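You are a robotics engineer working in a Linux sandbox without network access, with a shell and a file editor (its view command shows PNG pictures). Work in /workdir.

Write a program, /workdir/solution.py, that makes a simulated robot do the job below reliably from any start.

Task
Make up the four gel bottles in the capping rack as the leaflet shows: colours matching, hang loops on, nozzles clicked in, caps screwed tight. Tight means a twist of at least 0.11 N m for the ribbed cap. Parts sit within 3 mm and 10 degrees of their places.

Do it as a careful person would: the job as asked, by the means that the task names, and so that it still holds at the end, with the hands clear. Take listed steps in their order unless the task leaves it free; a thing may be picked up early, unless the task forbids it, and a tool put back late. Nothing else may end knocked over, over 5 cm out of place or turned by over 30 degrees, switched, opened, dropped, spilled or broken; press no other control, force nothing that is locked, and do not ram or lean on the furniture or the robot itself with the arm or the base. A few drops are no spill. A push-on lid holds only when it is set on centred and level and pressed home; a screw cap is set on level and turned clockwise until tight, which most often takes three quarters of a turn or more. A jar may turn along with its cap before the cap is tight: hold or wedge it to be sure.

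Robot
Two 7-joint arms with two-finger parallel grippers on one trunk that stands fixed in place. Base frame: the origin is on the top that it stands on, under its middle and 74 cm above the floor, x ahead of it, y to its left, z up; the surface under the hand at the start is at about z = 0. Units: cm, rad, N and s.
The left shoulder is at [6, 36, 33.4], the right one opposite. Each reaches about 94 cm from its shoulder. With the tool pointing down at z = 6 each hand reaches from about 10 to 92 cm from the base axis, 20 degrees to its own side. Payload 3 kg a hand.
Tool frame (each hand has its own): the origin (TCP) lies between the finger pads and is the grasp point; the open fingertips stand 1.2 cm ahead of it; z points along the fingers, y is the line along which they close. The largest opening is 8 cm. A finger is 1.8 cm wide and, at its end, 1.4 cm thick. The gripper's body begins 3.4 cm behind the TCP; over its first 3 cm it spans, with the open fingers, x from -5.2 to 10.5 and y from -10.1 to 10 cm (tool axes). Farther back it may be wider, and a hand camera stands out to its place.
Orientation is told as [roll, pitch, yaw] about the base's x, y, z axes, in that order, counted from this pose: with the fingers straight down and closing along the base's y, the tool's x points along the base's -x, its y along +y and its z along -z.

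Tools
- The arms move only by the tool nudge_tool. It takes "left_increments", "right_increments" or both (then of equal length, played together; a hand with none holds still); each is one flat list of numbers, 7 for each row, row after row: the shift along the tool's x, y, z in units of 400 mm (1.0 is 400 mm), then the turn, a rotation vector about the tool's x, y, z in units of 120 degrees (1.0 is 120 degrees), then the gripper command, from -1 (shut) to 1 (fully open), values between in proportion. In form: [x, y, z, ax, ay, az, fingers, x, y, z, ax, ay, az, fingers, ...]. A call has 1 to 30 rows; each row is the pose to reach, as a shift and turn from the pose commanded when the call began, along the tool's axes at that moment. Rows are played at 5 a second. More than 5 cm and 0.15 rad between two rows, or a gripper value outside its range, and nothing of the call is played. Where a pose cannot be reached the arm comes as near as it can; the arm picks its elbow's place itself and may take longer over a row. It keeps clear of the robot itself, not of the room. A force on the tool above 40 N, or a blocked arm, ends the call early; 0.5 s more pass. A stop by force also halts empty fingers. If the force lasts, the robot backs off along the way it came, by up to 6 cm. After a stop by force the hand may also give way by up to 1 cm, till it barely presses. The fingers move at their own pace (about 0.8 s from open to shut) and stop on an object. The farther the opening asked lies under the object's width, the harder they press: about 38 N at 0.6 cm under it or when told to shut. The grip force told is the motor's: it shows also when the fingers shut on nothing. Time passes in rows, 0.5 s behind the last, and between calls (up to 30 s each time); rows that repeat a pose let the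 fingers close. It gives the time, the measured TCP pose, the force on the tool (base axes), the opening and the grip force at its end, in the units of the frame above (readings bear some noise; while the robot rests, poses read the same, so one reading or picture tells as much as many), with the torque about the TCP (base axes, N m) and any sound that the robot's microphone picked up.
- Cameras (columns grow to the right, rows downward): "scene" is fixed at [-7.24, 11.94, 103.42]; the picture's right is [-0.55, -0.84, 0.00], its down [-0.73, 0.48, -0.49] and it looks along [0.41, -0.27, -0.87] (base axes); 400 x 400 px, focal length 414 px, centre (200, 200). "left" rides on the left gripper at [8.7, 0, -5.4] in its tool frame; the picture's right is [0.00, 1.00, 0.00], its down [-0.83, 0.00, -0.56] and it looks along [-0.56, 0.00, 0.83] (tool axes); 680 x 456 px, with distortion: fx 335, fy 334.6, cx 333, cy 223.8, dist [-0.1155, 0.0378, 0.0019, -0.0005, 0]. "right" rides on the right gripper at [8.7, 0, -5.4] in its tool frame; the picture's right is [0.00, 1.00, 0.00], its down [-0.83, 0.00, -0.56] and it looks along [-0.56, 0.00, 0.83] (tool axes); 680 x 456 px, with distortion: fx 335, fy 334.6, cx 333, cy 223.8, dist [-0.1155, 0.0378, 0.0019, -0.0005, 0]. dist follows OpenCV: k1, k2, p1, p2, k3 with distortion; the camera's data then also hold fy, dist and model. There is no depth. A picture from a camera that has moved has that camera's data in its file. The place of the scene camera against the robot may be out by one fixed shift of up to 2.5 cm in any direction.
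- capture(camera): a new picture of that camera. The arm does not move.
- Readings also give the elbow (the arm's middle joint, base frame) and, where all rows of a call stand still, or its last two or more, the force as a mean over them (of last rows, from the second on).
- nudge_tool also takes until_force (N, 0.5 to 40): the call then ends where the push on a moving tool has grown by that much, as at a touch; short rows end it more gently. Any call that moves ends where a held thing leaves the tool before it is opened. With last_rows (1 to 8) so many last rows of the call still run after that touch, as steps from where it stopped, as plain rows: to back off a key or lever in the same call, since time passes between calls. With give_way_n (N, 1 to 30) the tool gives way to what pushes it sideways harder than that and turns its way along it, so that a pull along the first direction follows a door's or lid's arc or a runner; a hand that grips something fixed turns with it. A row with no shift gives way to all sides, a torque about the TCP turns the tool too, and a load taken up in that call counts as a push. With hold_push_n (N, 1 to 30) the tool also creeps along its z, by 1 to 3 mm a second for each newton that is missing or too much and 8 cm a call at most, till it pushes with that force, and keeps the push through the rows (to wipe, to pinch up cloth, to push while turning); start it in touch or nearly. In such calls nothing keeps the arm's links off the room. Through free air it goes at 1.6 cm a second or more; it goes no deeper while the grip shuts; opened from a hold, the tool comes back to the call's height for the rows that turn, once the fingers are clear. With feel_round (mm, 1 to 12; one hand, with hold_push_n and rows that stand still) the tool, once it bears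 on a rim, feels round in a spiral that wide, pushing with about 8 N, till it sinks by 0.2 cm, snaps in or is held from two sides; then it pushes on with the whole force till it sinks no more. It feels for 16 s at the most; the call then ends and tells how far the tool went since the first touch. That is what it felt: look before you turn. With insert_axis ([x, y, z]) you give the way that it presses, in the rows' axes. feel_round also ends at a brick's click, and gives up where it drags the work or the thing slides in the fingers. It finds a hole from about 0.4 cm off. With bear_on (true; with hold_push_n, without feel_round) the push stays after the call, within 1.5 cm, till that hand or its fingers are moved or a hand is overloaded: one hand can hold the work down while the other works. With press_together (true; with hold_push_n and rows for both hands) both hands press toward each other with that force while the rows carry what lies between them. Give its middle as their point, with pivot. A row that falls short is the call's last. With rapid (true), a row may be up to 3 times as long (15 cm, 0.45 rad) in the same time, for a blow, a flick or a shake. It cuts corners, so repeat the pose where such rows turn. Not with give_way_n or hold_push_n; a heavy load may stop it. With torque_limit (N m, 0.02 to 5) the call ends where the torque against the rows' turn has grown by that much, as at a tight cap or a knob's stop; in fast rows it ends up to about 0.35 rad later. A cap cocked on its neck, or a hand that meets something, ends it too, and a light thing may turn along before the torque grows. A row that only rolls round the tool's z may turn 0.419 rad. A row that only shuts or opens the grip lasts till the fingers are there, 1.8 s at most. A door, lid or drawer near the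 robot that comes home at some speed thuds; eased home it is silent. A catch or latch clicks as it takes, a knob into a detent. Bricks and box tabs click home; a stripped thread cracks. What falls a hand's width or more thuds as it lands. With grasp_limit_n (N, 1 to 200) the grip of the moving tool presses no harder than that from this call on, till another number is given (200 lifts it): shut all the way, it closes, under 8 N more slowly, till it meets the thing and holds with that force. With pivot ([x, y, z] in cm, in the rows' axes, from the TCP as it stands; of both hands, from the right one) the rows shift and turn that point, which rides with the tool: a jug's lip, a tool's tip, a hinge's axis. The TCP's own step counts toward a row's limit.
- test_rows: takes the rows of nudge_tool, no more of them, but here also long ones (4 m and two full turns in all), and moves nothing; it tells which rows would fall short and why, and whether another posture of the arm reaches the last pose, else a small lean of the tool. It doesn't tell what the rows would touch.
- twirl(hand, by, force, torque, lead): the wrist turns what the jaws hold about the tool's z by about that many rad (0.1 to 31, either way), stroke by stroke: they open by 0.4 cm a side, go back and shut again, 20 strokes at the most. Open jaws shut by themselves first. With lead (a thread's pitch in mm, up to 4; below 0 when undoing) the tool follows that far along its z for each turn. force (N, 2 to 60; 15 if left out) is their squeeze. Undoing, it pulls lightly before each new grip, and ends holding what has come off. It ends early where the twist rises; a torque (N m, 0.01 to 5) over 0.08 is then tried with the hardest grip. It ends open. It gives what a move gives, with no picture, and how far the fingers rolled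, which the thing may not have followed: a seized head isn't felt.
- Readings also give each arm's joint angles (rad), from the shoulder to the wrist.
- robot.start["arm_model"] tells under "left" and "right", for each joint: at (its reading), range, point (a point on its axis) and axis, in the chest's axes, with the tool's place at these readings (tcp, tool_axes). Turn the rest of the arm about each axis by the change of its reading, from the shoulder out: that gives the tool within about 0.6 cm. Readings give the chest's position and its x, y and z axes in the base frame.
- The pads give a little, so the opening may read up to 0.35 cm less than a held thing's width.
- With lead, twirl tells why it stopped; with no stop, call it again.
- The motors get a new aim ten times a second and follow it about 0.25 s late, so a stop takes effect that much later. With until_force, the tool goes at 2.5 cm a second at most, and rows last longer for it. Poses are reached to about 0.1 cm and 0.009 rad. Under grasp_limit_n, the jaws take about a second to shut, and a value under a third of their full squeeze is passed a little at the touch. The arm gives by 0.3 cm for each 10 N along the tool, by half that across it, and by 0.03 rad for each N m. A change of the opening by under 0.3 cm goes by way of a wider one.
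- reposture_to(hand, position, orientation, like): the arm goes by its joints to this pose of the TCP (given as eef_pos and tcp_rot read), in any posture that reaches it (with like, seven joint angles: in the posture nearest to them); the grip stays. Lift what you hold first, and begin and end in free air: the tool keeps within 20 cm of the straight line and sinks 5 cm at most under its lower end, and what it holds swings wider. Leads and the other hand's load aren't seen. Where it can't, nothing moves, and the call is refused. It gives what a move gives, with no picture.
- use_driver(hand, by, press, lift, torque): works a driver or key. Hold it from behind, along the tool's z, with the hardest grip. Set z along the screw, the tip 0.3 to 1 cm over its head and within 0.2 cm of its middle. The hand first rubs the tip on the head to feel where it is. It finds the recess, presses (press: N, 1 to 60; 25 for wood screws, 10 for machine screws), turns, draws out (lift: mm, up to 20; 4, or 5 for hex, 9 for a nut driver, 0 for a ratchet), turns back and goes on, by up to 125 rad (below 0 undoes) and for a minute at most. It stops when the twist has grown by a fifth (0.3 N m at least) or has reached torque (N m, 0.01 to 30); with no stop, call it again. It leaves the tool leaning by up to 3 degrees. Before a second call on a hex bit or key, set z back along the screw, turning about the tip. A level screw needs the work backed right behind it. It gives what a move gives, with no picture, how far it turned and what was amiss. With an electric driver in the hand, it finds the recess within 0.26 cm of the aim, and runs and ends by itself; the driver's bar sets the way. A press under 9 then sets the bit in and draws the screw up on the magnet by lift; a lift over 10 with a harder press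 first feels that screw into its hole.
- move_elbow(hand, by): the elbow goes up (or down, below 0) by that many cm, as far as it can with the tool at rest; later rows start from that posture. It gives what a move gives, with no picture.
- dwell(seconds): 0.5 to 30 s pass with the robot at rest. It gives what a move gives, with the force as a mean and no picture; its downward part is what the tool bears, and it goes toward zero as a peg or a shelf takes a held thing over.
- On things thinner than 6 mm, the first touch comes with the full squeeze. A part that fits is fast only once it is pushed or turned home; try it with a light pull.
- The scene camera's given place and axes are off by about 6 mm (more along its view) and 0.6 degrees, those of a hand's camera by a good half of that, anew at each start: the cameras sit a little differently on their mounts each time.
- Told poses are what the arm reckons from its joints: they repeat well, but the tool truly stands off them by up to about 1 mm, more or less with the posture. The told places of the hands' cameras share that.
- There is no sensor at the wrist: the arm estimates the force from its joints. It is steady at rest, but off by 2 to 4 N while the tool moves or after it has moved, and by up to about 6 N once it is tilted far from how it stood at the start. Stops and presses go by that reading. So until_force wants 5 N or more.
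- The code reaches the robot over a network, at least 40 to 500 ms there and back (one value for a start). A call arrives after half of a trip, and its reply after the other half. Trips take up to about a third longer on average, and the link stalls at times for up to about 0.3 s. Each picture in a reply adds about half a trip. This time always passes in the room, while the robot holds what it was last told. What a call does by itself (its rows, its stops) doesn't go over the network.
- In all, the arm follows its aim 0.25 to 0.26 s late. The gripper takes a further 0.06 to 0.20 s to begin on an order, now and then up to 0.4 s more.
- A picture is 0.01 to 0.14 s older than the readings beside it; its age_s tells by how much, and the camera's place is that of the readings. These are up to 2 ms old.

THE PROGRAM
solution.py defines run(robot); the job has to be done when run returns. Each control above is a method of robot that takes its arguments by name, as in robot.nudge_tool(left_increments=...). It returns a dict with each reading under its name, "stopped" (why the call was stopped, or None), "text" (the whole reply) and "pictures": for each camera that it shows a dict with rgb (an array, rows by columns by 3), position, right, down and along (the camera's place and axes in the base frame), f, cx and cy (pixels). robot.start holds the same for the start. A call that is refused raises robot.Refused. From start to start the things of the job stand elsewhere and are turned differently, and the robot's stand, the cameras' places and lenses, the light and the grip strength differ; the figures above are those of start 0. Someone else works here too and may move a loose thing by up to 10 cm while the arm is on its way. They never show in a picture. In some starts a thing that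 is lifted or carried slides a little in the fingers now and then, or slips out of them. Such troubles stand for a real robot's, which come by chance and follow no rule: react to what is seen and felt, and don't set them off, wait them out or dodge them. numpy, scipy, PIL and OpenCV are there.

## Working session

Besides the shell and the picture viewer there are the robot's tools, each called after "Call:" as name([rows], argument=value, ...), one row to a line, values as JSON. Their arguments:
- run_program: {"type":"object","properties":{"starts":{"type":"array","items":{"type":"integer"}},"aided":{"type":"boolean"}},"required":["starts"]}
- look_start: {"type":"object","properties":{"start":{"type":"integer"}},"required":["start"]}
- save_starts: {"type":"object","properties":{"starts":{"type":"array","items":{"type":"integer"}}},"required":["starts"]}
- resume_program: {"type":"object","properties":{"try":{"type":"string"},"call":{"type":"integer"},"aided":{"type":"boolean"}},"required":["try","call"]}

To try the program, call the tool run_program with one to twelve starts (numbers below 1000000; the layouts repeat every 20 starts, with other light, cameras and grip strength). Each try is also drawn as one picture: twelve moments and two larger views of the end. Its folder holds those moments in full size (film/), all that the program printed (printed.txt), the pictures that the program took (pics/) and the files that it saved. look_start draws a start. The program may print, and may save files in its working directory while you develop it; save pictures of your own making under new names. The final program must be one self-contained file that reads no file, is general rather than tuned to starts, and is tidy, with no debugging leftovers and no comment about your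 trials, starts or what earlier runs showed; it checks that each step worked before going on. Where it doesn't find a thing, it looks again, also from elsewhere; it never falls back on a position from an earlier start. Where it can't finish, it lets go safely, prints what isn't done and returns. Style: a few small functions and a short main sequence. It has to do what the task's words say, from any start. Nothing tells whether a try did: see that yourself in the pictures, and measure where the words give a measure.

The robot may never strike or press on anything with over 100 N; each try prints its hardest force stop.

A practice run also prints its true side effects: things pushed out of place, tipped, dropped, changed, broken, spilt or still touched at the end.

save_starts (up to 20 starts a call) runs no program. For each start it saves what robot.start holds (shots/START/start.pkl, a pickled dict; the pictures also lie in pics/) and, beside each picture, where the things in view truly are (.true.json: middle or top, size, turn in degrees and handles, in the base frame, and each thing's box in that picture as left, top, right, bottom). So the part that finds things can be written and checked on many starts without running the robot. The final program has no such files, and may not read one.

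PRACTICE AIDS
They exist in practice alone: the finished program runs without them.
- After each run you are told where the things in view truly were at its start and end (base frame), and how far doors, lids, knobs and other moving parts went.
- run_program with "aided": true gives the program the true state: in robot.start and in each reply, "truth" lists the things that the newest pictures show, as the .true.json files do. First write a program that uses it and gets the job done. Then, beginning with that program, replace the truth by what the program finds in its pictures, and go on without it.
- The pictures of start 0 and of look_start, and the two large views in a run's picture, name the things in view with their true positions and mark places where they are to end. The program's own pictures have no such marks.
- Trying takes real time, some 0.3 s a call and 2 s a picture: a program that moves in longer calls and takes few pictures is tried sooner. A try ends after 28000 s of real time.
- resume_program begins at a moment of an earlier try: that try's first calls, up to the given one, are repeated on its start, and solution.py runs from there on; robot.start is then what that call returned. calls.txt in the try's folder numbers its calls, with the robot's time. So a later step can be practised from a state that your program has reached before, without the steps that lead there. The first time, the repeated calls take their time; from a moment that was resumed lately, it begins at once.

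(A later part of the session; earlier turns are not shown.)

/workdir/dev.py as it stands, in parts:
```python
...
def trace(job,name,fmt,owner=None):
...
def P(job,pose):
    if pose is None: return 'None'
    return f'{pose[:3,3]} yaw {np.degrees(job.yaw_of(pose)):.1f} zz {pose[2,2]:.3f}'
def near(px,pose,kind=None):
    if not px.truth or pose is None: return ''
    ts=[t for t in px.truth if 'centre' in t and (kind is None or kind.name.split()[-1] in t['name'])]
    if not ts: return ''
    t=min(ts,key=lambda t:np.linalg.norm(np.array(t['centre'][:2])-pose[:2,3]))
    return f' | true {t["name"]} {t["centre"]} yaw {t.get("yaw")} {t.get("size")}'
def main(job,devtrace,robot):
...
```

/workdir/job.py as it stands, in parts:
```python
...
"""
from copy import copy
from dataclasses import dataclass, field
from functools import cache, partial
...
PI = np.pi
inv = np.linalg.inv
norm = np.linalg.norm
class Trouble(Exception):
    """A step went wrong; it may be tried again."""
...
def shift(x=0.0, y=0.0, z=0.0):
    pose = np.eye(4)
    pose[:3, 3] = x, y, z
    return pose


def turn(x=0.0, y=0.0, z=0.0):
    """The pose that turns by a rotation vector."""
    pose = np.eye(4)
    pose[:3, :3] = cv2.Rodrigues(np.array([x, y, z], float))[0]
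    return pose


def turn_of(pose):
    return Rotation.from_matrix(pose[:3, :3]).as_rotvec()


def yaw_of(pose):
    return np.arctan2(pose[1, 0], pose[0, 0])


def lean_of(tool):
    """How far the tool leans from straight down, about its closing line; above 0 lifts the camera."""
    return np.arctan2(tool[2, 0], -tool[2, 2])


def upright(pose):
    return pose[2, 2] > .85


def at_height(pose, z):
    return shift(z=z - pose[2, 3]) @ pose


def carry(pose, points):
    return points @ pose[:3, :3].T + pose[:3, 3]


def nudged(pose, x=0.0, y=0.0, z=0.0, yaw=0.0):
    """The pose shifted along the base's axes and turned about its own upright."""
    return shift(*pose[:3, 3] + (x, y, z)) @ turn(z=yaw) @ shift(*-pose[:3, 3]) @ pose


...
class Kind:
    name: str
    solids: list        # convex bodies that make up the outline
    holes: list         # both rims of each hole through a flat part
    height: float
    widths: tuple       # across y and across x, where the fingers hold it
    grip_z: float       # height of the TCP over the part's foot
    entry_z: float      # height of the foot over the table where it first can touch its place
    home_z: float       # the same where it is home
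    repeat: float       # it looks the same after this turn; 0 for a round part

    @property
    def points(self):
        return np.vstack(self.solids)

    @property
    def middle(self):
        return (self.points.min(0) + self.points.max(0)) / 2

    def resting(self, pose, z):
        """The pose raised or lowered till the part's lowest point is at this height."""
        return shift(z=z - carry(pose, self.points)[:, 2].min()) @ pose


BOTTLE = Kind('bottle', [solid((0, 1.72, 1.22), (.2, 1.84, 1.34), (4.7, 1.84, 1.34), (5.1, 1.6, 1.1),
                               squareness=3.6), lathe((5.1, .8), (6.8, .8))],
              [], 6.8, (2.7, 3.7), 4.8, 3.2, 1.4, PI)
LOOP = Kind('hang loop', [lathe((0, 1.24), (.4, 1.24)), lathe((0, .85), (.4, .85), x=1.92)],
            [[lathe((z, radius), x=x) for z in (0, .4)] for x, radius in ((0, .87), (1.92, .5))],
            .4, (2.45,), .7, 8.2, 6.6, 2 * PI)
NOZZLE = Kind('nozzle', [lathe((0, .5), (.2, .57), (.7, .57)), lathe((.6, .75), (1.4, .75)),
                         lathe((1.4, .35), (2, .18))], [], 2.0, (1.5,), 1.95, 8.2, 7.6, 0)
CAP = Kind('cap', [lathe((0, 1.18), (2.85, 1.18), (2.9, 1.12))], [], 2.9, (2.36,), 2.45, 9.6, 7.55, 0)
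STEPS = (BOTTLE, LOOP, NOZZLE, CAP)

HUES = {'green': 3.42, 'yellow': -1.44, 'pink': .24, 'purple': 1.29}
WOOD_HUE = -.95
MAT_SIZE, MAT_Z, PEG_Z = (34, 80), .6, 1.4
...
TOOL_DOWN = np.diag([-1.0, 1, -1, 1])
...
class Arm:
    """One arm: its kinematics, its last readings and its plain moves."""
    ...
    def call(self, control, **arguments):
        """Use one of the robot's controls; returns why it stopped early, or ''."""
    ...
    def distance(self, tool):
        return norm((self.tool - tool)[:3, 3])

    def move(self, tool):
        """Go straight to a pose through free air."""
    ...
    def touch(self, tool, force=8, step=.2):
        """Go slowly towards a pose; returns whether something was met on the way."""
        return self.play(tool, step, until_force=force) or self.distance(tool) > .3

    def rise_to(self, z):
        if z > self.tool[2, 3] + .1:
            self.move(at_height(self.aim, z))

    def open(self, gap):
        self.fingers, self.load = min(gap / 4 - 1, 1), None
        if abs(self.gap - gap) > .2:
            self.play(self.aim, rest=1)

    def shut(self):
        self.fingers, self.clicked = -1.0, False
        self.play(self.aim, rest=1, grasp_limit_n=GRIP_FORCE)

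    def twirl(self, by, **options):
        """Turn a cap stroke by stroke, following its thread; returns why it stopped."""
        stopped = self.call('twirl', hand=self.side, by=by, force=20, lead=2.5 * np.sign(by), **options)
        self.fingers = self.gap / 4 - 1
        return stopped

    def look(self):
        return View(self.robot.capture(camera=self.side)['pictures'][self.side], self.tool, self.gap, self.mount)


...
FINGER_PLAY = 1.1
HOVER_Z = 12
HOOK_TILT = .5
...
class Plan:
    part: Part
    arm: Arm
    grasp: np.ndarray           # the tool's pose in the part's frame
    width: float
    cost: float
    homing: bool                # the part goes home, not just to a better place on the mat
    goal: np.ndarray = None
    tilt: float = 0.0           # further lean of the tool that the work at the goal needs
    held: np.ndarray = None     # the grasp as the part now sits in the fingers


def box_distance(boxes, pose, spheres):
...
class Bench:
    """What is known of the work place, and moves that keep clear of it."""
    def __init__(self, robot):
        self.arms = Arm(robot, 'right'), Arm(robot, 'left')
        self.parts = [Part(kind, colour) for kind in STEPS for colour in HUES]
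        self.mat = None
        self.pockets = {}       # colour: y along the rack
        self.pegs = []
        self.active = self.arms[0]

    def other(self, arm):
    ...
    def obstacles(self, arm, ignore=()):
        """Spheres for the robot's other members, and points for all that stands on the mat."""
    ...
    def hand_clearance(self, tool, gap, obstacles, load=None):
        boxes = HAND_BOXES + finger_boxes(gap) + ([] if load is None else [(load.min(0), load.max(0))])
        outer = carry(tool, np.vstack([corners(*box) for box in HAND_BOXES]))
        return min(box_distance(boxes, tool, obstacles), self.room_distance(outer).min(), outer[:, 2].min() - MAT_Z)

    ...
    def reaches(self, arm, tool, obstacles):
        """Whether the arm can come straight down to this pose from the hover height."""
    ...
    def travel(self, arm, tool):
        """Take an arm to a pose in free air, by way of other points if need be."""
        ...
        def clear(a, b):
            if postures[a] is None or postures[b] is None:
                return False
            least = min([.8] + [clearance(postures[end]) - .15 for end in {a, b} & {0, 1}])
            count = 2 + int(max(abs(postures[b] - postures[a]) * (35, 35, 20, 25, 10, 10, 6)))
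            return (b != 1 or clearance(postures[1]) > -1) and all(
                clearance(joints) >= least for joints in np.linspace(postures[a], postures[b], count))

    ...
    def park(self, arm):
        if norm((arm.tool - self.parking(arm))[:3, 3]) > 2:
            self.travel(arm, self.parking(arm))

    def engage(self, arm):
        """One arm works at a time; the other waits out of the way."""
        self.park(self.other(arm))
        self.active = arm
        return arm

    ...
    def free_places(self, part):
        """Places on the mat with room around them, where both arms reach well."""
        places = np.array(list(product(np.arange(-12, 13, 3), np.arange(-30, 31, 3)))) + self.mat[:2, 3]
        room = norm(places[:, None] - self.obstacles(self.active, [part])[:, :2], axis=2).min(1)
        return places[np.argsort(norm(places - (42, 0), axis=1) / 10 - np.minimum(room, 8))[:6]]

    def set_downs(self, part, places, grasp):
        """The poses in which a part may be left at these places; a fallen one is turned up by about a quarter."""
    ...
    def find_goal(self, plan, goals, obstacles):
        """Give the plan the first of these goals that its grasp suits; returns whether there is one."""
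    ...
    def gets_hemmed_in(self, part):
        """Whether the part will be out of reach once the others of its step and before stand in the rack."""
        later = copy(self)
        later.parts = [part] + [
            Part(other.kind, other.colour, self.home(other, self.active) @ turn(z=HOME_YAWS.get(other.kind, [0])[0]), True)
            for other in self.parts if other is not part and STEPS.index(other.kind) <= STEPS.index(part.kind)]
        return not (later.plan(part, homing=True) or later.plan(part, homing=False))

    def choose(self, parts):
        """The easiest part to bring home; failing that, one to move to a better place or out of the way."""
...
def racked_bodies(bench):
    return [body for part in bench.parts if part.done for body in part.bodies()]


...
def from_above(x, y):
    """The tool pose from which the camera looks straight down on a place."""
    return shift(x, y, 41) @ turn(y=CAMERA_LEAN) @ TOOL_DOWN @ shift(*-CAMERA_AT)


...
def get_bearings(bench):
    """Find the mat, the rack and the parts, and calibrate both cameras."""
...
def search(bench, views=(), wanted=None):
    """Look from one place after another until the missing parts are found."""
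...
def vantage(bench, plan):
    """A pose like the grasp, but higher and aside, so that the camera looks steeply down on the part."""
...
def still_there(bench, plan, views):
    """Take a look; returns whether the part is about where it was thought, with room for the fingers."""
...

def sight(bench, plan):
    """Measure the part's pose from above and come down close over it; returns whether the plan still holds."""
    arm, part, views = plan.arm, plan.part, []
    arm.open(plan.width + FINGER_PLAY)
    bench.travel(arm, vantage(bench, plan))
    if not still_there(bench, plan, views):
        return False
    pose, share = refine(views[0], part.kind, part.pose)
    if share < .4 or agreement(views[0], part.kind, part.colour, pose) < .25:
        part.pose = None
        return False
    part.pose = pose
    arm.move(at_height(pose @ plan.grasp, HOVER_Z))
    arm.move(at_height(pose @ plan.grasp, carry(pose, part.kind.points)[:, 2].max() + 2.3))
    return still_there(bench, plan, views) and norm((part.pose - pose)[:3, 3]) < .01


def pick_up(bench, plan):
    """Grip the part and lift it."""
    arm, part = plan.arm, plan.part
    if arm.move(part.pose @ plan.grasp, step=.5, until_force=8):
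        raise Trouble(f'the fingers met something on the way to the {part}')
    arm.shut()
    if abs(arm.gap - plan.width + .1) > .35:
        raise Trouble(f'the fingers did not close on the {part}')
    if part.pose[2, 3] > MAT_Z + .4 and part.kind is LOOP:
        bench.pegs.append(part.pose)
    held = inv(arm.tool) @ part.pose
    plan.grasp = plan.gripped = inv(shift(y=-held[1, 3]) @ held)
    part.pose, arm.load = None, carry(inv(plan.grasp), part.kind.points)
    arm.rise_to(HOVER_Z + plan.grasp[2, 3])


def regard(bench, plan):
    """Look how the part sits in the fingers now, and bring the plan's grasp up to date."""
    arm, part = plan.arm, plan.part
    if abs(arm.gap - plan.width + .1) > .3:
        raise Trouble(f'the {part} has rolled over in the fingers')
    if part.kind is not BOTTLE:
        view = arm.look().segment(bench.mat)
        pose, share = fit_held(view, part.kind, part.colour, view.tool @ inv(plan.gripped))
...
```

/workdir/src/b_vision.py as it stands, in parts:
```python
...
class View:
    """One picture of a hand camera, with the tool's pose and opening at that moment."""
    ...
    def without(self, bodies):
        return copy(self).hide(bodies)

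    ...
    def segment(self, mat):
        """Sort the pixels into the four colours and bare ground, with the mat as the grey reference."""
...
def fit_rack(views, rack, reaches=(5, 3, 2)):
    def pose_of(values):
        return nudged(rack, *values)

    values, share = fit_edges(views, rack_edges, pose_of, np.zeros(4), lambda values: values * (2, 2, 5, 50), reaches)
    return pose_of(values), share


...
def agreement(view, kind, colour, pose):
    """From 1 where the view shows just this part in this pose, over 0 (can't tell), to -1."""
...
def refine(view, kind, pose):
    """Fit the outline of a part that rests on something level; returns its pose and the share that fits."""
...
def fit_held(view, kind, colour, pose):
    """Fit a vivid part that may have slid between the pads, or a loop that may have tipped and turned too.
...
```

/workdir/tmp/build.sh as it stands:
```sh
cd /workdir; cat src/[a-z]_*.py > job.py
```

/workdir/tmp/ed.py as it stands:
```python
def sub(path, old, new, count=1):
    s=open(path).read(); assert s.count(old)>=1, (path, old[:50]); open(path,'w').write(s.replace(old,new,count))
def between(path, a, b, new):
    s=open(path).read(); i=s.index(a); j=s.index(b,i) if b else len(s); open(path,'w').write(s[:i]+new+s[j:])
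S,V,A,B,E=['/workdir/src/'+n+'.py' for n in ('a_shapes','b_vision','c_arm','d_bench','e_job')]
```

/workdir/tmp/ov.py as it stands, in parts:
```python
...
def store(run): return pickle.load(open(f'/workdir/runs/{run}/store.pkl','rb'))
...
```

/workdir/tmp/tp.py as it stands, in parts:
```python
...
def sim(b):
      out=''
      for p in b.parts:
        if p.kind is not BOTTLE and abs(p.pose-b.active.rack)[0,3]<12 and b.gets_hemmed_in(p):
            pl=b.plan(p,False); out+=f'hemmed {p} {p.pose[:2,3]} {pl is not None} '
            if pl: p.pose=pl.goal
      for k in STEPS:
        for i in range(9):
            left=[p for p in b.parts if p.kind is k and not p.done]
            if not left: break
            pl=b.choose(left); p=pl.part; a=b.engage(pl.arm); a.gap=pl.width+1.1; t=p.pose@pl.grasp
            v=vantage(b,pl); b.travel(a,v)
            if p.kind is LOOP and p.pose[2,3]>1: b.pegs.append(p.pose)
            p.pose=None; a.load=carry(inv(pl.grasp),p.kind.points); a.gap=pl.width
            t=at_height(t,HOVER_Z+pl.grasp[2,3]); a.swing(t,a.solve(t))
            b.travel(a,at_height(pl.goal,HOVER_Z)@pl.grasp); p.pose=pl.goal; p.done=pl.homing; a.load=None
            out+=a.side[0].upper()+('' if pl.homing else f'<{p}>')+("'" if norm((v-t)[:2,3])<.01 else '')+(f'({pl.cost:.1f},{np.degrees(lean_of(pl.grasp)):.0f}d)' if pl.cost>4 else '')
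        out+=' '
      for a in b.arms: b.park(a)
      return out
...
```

```bash
cd /workdir/tmp; python3 - <<'EOF'
from ed import *
between(E,"def sight(",None,'''def sight(bench, plan):
    """Measure the part's pose from above and come down close over it; returns whether the plan still holds."""
    arm, part, views = plan.arm, plan.part, []
    arm.open(plan.width + FINGER_PLAY)
    bench.travel(arm, vantage(bench, plan))
    if not still_there(bench, plan, views):
        return False
    pose, share = refine(views[0], part.kind, part.pose)
    if share < .4 or agreement(views[0], part.kind, part.colour, pose) < .25:
        part.pose = None
        raise Trouble(f'the {part} does not look as expected')
    part.pose = pose
    arm.move(at_height(pose @ plan.grasp, HOVER_Z))
    arm.move(at_height(pose @ plan.grasp, carry(pose, part.kind.points)[:, 2].max() + 2.3))
    return still_there(bench, plan, views) and norm((part.pose - pose)[:3, 3]) < .01


def grip(plan, tool):
    """Go down over the part with open fingers and shut them on it."""
    arm = plan.arm
    if arm.touch(tool, step=.5) and arm.distance(tool) > .3:
        raise Trouble(f'the fingers met something on the way to the {plan.part}')
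    arm.shut()
    if abs(arm.gap - plan.width + .1) > .35:
        raise Trouble(f'the fingers did not close on the {plan.part}')


def lift(arm):
    arm.rise_to(arm.tool[2, 3] + HOVER_Z - carry(arm.tool, arm.load)[:, 2].min())


def release(plan):
    plan.arm.open(plan.width + FINGER_PLAY)
    plan.arm.rise_to(HOVER_Z + 2)


def pick_up(bench, plan):
    arm, part = plan.arm, plan.part
    grip(plan, part.pose @ plan.grasp)
    if part.pose[2, 3] > MAT_Z + .4 and part.kind is LOOP:
        bench.pegs.append(part.pose)
    held = inv(arm.tool) @ part.pose
    plan.grasp = plan.held = inv(shift(y=-held[1, 3]) @ held)
    part.pose, arm.load = None, carry(inv(plan.held), part.kind.points)
    lift(arm)


def set_down(bench, plan):
    """Leave the held part at its goal on the mat."""
    bench.travel(plan.arm, at_height(plan.goal, HOVER_Z) @ plan.held)
    if not plan.arm.touch(nudged(plan.goal, z=1.5) @ plan.held, step=.5):
        plan.arm.touch(nudged(plan.goal, z=-.4) @ plan.held, force=6)
    release(plan)
    plan.part.pose = plan.goal if upright(plan.goal) and plan.goal[2, 2] > .999 else None


def regard(bench, plan):
    """Look how the part sits in the fingers now."""
    arm, part = plan.arm, plan.part
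    if abs(arm.gap - plan.width + .1) > .3:
        raise Trouble(f'the {part} has rolled over in the fingers')
    if part.kind is not BOTTLE:
        view = arm.look().segment(bench.mat)
        pose, share = fit_held(view, part.kind, part.colour, view.tool @ inv(plan.grasp))
        if share > .3:
            plan.held = inv(pose) @ view.tool
    if abs(lean_of(plan.held) - lean_of(plan.grasp)) > .15:
        raise Trouble(f'the {part} has tipped in the fingers')


def way_in(plan, home):
    """The part's poses from above its place on; a loop is hooked over the neck aslant, then laid level."""
    kind = plan.part.kind
    if kind is not LOOP:
        return [at_height(home, kind.entry_z + z) for z in (1, .25)]
    hinge = np.r_[(home @ plan.held)[:2, 1], 0] * np.sign(plan.tilt)
    low_side = np.cross(hinge, (0, 0, 1))
    edge = home[:3, 3] + .87 * low_side
    return [shift(*edge + out * low_side + (0, 0, kind.entry_z - kind.home_z + z)) @
            turn(*hinge * tilt) @ shift(*-edge) @ home
            for tilt, out, z in ((HOOK_TILT, .4, .8), (HOOK_TILT, .4, -.33), (HOOK_TILT, -.25, -.33),
                                 (0, -.2, -.45), (0, 0, -.7))]


def press_in(arm, tool):
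    """Push a nozzle, harder each time, till it clicks."""
    for force in (12, 20):
        if not arm.clicked:
            arm.touch(nudged(tool, z=-.5 - force / 30), force, step=.1)


def try_home(bench, plan, home):
    """One guarded try at putting the held part in this pose; returns whether it went in."""
    arm, kind = plan.arm, plan.part.kind
    first, *further = way_in(plan, home)
    arm.rise_to((first @ plan.held)[2, 3] - .3)
    arm.move(first @ plan.held)
    regard(bench, plan)
    gap = arm.gap
    if any(arm.touch(pose @ plan.held) for pose in further):
        return False
    arm.touch(nudged(home, z=-.5) @ plan.held, force=7, step=.15 if kind is NOZZLE else .25)
    inside = (arm.tool - home @ plan.held)[2, 3] < kind.slack and abs(arm.gap - gap) < .12
    if inside and kind is NOZZLE:
        press_in(arm, home @ plan.held)
    return inside or arm.clicked and kind is NOZZLE


def insert(bench, plan):
    """Bring the held part into its place, feeling round for it if need be."""
    arm, part = plan.arm, plan.part
    part.sent = plan
    bench.travel(arm, at_height(plan.goal, HOVER_Z) @ plan.held)
    view = arm.look().without(racked_bodies(bench) + [carry(arm.tool, arm.load)])
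    rack, share = fit_rack([view], arm.rack)
    home = (rack @ inv(arm.rack) if share > .5 else np.eye(4)) @ plan.goal
    across = (home @ plan.held)[:2, 1]
    spiral = ((0, 0), (1, 0), (-1, 0), (0, 1), (0, -1), (2, 0), (-2, 0), (1, 1), (-1, -1), (1, -1), (-1, 1))
    for x, y in spiral[:5 if part.kind is BOTTLE else None]:
        pose = nudged(home, *.14 * (x * across[::-1] * (1, -1) + y * across))
        if try_home(bench, plan, pose):
            plan.goal, plan.clicked = pose, arm.clicked
            return release(plan)
    raise Trouble(f'the {part} does not go home')


def seen_at_home(bench, plan):
    """A view that shows the part in its place, or None."""
    arm, part = plan.arm, plan.part
    for z in (HOVER_Z + 2, HOVER_Z + 5):
        tool = at_height(plan.goal @ plan.grasp, z)
        if arm.distance(tool) > 1:
            bench.travel(arm, tool)
        view = arm.look().segment(bench.mat)
        if agreement(view, part.kind, part.colour, plan.goal) > part.kind.least:
            return view
    return None


def straighten(bench, plan, view):
    """Turn a loop on its neck till its eye points the right way."""
    arm, grasp = plan.arm, shift(z=1.25 - LOOP.grip_z) @ plan.grasp
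    for _ in range(3):
        pose, share = refine(view, LOOP, plan.goal)
        off = yaw_of(inv(plan.goal) @ pose)
        if share < .3 or abs(off) < .07:
            return
        arm.move(at_height(nudged(plan.goal, yaw=off) @ grasp, HOVER_Z))
        grip(plan, nudged(plan.goal, yaw=off) @ grasp)
        arm.play(plan.goal @ grasp)
        release(plan)
        view = arm.look()


def tighten(bench, plan):
    """Screw a cap down; one that jams too high is taken off again."""
    arm, part = plan.arm, plan.part
    tool = nudged(plan.goal, z=CAP.grip_z) @ turn(z=yaw_of(plan.grasp) + PI) @ TOOL_DOWN
    arm.move(at_height(tool, HOVER_Z + 1))
    grip(plan, tool)
    if not any('torque' in arm.twirl(16, torque=.2) for _ in range(3)):
        raise Trouble(f'the {part} does not get tight')
    pose, share = fit_held(arm.look().segment(bench.mat), CAP, part.colour, at_height(plan.goal, TIGHT_Z))
    if share > .4 and pose[2, 3] > TIGHT_Z + .35:
        arm.twirl(-16)
        plan.held = inv(plan.goal) @ at_height(arm.tool, tool[2, 3])
        arm.load = carry(inv(plan.held), CAP.points)
        raise Trouble(f'the {part} jams before it is down')
    plan.goal = at_height(plan.goal, TIGHT_Z)
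    release(plan)


def finish(bench, plan):
    """If the part is seen in its place, do what it still needs there."""
    arm, part = bench.engage(plan.arm), plan.part
    arm.open(plan.width + FINGER_PLAY)
    view = seen_at_home(bench, plan)
    if view is None:
        return
    if part.kind is LOOP:
        straighten(bench, plan, view)
    elif part.kind is CAP:
        tighten(bench, plan)
    elif part.kind is NOZZLE and not plan.clicked:
        grip(plan, nudged(plan.goal, z=.2) @ plan.grasp)
        press_in(arm, plan.goal @ plan.grasp)
        release(plan)
    part.pose, part.done = plan.goal, True


def transfer(bench, plan):
    """Take a part to its goal, unless it turns out to have been moved."""
    bench.engage(plan.arm)
    if sight(bench, plan):
        pick_up(bench, plan)
        (insert if plan.homing else set_down)(bench, plan)
    plan.arm.rise_to(HOVER_Z)


def empty_hand(bench, plan):
    """Set down what the hand still holds, and get clear."""
    arm, part = plan.arm, plan.part
    if arm.load is not None and arm.gap > .5:
        lift(arm)
        aside = Plan(part, arm, plan.held, plan.width, 0, homing=False, held=plan.held)
        if bench.find_goal(aside, bench.set_downs(part, bench.free_places(part), plan.held), bench.obstacles(arm)):
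            set_down(bench, aside)
    release(plan)


def attempt(action, bench, plan):
    """Carry out an action; after a mishap the hand is emptied and the part is left for another try."""
    for action in (action, empty_hand, empty_hand, empty_hand):
        try:
            return action(bench, plan)
        except Trouble as trouble:
            print(f'Trouble with the {plan.part}: {trouble}')
            plan.part.failures.append(plan)
            bench.upset = True
    raise Trouble(f'the {plan.arm.side} hand cannot be freed')


# ---------------------------------------------------------------- the job

def clear_the_rack(bench):
    """Move aside the parts that stand so near the rack that the bottles would shut them in."""
    for part in bench.parts * 3:
        if part.pose is not None and part.kind is not BOTTLE and abs(part.pose - bench.active.rack)[0, 3] < 12 and \\
                bench.gets_hemmed_in(part) and (plan := bench.plan(part, homing=False)):
            attempt(transfer, bench, plan)


def do_step(bench, kind):
    """Bring the four parts of one kind home."""
    parts = [part for part in bench.parts if part.kind is kind]
    for _ in range(24):
        for part in parts:
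            if part.pose is None and part.sent:
                attempt(finish, bench, part.sent)
        parts = [part for part in parts if not part.done]
        if not parts:
            return
        search(bench, wanted=parts)
        attempt(transfer, bench, bench.choose(parts))
    raise Trouble(f'not every {kind.name} is in its place')


def run(robot):
    bench = Bench(robot)
    try:
        get_bearings(bench)
        clear_the_rack(bench)
        for kind in STEPS:
            do_step(bench, kind)
    except Trouble as trouble:
        print('Giving up:', trouble)
    for arm in bench.arms:
        with suppress(Trouble):
            bench.park(arm)
    print('Not done:', ', '.join(str(part) for part in bench.parts if not part.done) or 'nothing')
''')
sub(S,"from copy import copy\n","from contextlib import suppress\nfrom copy import copy\n")
sub(S,"    repeat: float       # it looks the same after this turn; 0 for a round part\n","""    slack: float        # it has gone in when it is held no higher than this over home
    repeat: float       # it looks the same after this turn; 0 for a round part
    least: float        # least agreement of a view that shows it at home
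""")
sub(S,"4.8, 3.2, 1.4, PI)","4.8, 3.2, 1.4, 1.0, PI, .1)")
sub(S,".7, 8.2, 6.6, 2 * PI)",".7, 8.2, 6.6, 1.15, 2 * PI, -.1)")
sub(S,"1.95, 8.2, 7.6, 0)","1.95, 8.2, 7.6, .45, 0, .3)")
sub(S,"2.45, 9.6, 7.55, 0)","2.45, 9.6, 7.55, .35, 0, .4)")
sub(S,"STEPS = (BOTTLE, LOOP, NOZZLE, CAP)\n","STEPS = (BOTTLE, LOOP, NOZZLE, CAP)\nTIGHT_Z = 6.95          # height of a cap's foot when it is screwed down\n")
sub(B,"""    held: np.ndarray = None     # the grasp as the part now sits in the fingers
""","""    held: np.ndarray = None     # the grasp as the part now sits in the fingers
    clicked: bool = False       # the part was heard to click in
""")
sub(B,"        self.pegs = []\n","        self.pegs = []\n        self.upset = False      # something has gone wrong, so that parts may have fallen over\n")
EOF
cd ..; sh tmp/build.sh; cat > devtrace.py <<'EOF'
from dev import *
def install(job,px):
    p=lambda x:P(job,x)
    trace(job,'refine',lambda r,view,kind,pose:f'{kind.name} {p(r[0])} share {r[1]:.2f}'+near(px,r[0],kind))
    trace(job,'fit_rack',lambda r,views,rack,*a:f'{p(r[0])} d{(r[0]-rack)[:3,3]} share {r[1]:.2f}')
    trace(job,'fit_mount',lambda r,*a:f'{p(r[0])} mount {r[1][:3]} {np.degrees(r[1][3:])} share {r[2]:.2f}')
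    def fh(r,view,kind,colour,pose):
        d=job.inv(pose)@r[0]
        return f'{kind.name} d {d[:3,3]} rot {np.degrees(job.turn_of(d)).round()} share {r[1]:.2f} pose {p(r[0])}'+near(px,r[0],kind)
    trace(job,'fit_held',fh)
    oldplay=job.Arm.play
    def play(s,tool,*a,**k):
        try: return oldplay(s,tool,*a,**k)
        finally: print(f'      lag {(s.tool-tool)[:3,3]}')
    job.Arm.play=play
    trace(job,'twirl',lambda r,s,by,**k:'TWIRL '+' '.join(l for l in s.reply['text'].split('\n') if 'roll' in l)[:200],job.Arm)
    trace(job,'spot',lambda r,bench,part,views:f'{part} {p(r)}'+near(px,r,part.kind) if r is not None else '')
    trace(job,'choose',lambda r,bench,parts:f'=== {r.part} {r.arm.side} cost {r.cost:.1f} lean {np.degrees(job.lean_of(r.part.pose@r.grasp)):.0f} homing {r.homing} tilt {r.tilt:.2f}',job.Bench)
    trace(job,'sight',lambda r,bench,plan:f'{plan.part} {r}')
    trace(job,'try_home',lambda r,bench,plan,home:f'{plan.part} {r} short {(plan.arm.tool-home@plan.held)[2,3]:.2f} at {p(home)}'+near(px,home,plan.part.kind))
    trace(job,'seen_at_home',lambda r,bench,plan:f'{plan.part} '+('NO' if r is None else f'{job.agreement(r,plan.part.kind,plan.part.colour,plan.goal):.2f}')+near(px,plan.goal,plan.part.kind))
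    def vd(v): return dict(pic=v.pic,tool=v.tool,camera=v.camera,gap=v.gap,mount=v.mount,truth=v.truth,n=v.n)
    old=job.View.__init__
    def init(s,picture,tool,gap,mount):
        old(s,picture,tool,gap,mount); s.pic=picture; s.gap=gap; s.mount=mount; s.truth=px.truth; s.n=px.n
        px.store.append(('view',px.n,vd(s)))
    job.View.__init__=init
    def keep(name,fn):
        f=getattr(job,name)
        def g(*a,**k):
            r=f(*a,**k); px.store.append((name,px.n,fn(r,*a,**k))); return r
        setattr(job,name,g)
    keep('fit_held',lambda r,view,kind,colour,pose:dict(view=vd(view),kind=kind.name,colour=colour,pose=pose,r=r))
    keep('try_home',lambda r,bench,plan,home:dict(ok=r,kind=plan.part.kind.name,home=home,goal=plan.goal,grasp=plan.grasp,held=plan.held,side=plan.arm.side,tilt=plan.tilt))
    keep('refine',lambda r,view,kind,pose:dict(view=vd(view),kind=kind.name,pose=pose,r=r))
    keep('seen_at_home',lambda r,bench,plan:dict(view=r and vd(r),kind=plan.part.kind.name,colour=plan.part.colour,pose=plan.goal))
    px.vd=vd
EOF
python3 - <<'EOF'
import re
s=open('/workdir/dev.py').read()
s=s.replace("""f' | true {t["name"]} {t["centre"]} yaw {t.get("yaw")} {t.get("size")}'""","""f' | true {t["centre"]} yaw {t.get("yaw")} tilt {t.get("tilt")}'""")
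open('/workdir/dev.py','w').write(s)
EOF
cat > dropx.py <<'EOF'
"""Experiment: drop small parts and photograph how they lie."""
import numpy as np
def install(job,px,log):
    from job import shift,turn,nudged,TOOL_DOWN,PI,norm,Trouble
    rng=np.random.default_rng(int(abs(px.start['left_eef_pos'][0])*1000))
    def run(robot):
        b=job.Bench(robot); job.get_bearings(b); px.store.append(('bench',0,dict(mat=b.mat,rack=b.arms[0].rack)))
        order=[p for p in b.parts if p.kind in(job.CAP,job.NOZZLE)]+[p for p in b.parts if p.kind is job.LOOP][:1]+[p for p in b.parts if p.kind is job.BOTTLE][:2]
        for part in order:
            try:
                plan=b.plan(part,False) if part.pose is not None else None
                if not plan: continue
                arm=b.engage(plan.arm)
                if not job.sight(b,plan): arm.rise_to(12); continue
                job.pick_up(b,plan)
                b.travel(arm,job.at_height(plan.goal,12)@plan.held)
                at=arm.tool[:3,3].copy(); v=rng.choice([0,1.5,3]); a=rng.uniform(0,2*PI); d=np.array([np.cos(a),np.sin(a),0])*v
                arm.move(nudged(arm.aim,*-d*3))
                w=arm.aim[:3,:3].T@d/40
                rows=[[*w*k,0,0,0,(-1 if k<2 else 1)] for k in range(1,7)]+[[*w*6,0,0,0,1]]*5
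                arm.call('nudge_tool',**{arm.side+'_increments':np.ravel(rows).tolist()}); arm.fingers=1.0; arm.load=None
                arm.call('dwell',seconds=2); robot.capture(camera='scene')
                known=[q.pose[:2,3] for q in b.parts if q.pose is not None and q.kind is part.kind]
                ts=[t for t in px.truth if 'centre' in t and part.kind.name.split()[-1] in t['name'] and all(norm(np.array(t['centre'][:2])-k)>1.2 for k in known)]
                job.print('DROP',part,v*5,at.round(),[(t['centre'],t['tilt']) for t in ts])
                if len(ts)!=1: continue
                t=ts[0]; c=np.array(t['centre'])
                part.pose=shift(c[0],c[1],.6)
                arm.open(4); views=[]; y0=rng.uniform(0,2*PI)
                for pose in [job.from_above(c[0],c[1])]+[shift(c[0],c[1],t['foot_top_z'][1]+5)@turn(z=y0+k*PI/2)@TOOL_DOWN for k in range(4)]:
                    ob=b.obstacles(arm)
                    if b.reaches(arm,pose,ob) and b.hand_clearance(pose,4,ob)>.8:
                        try: b.travel(arm,pose)
                        except Trouble: continue
                        views.append(px.vd(arm.look()))
                arm.rise_to(14)
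                px.store.append(('drop',px.n,dict(kind=part.kind.name,colour=part.colour,true=t,views=views,at=at)))
            except Trouble as e:
                job.print('trouble',part,e); arm.open(4); arm.rise_to(14)
    job.run=run
EOF
cat > solution.py <<'EOF'
import sys; sys.path.insert(0,'/workdir')
import importlib, job, dev, devtrace, dropx
def run(robot):
    for m in (job,dev,devtrace,dropx): importlib.reload(m)
    class T:
        @staticmethod
        def install(job,px): devtrace.install(job,px); dropx.install(job,px,None)
    dev.main(job, T, robot)
EOF
cd tmp; sed -i 's/v=vantage(b,pl); b.travel(a,v)/v=vantage(b,pl); b.travel(a,v)/' tp.py; python3 tp.py 0 9 19 | cut -c1-200
```

```text
0 8.5 71 [16] RRRL' LLLL LLR'L LLL(5.6,-26d)L(6.8,17d) 
9 18.7 71 [16] R'RRL LLLL(6.2,0d) LLRR' RRL(6.6,-17d)L(5.7,9d) 
19 14.6 72 [15] LR'(7.1,-17d)R(8.2,26d)L(10.7,34d) LLLL(5.4,26d) RRRR(8.7,26d) RRRL' 
```

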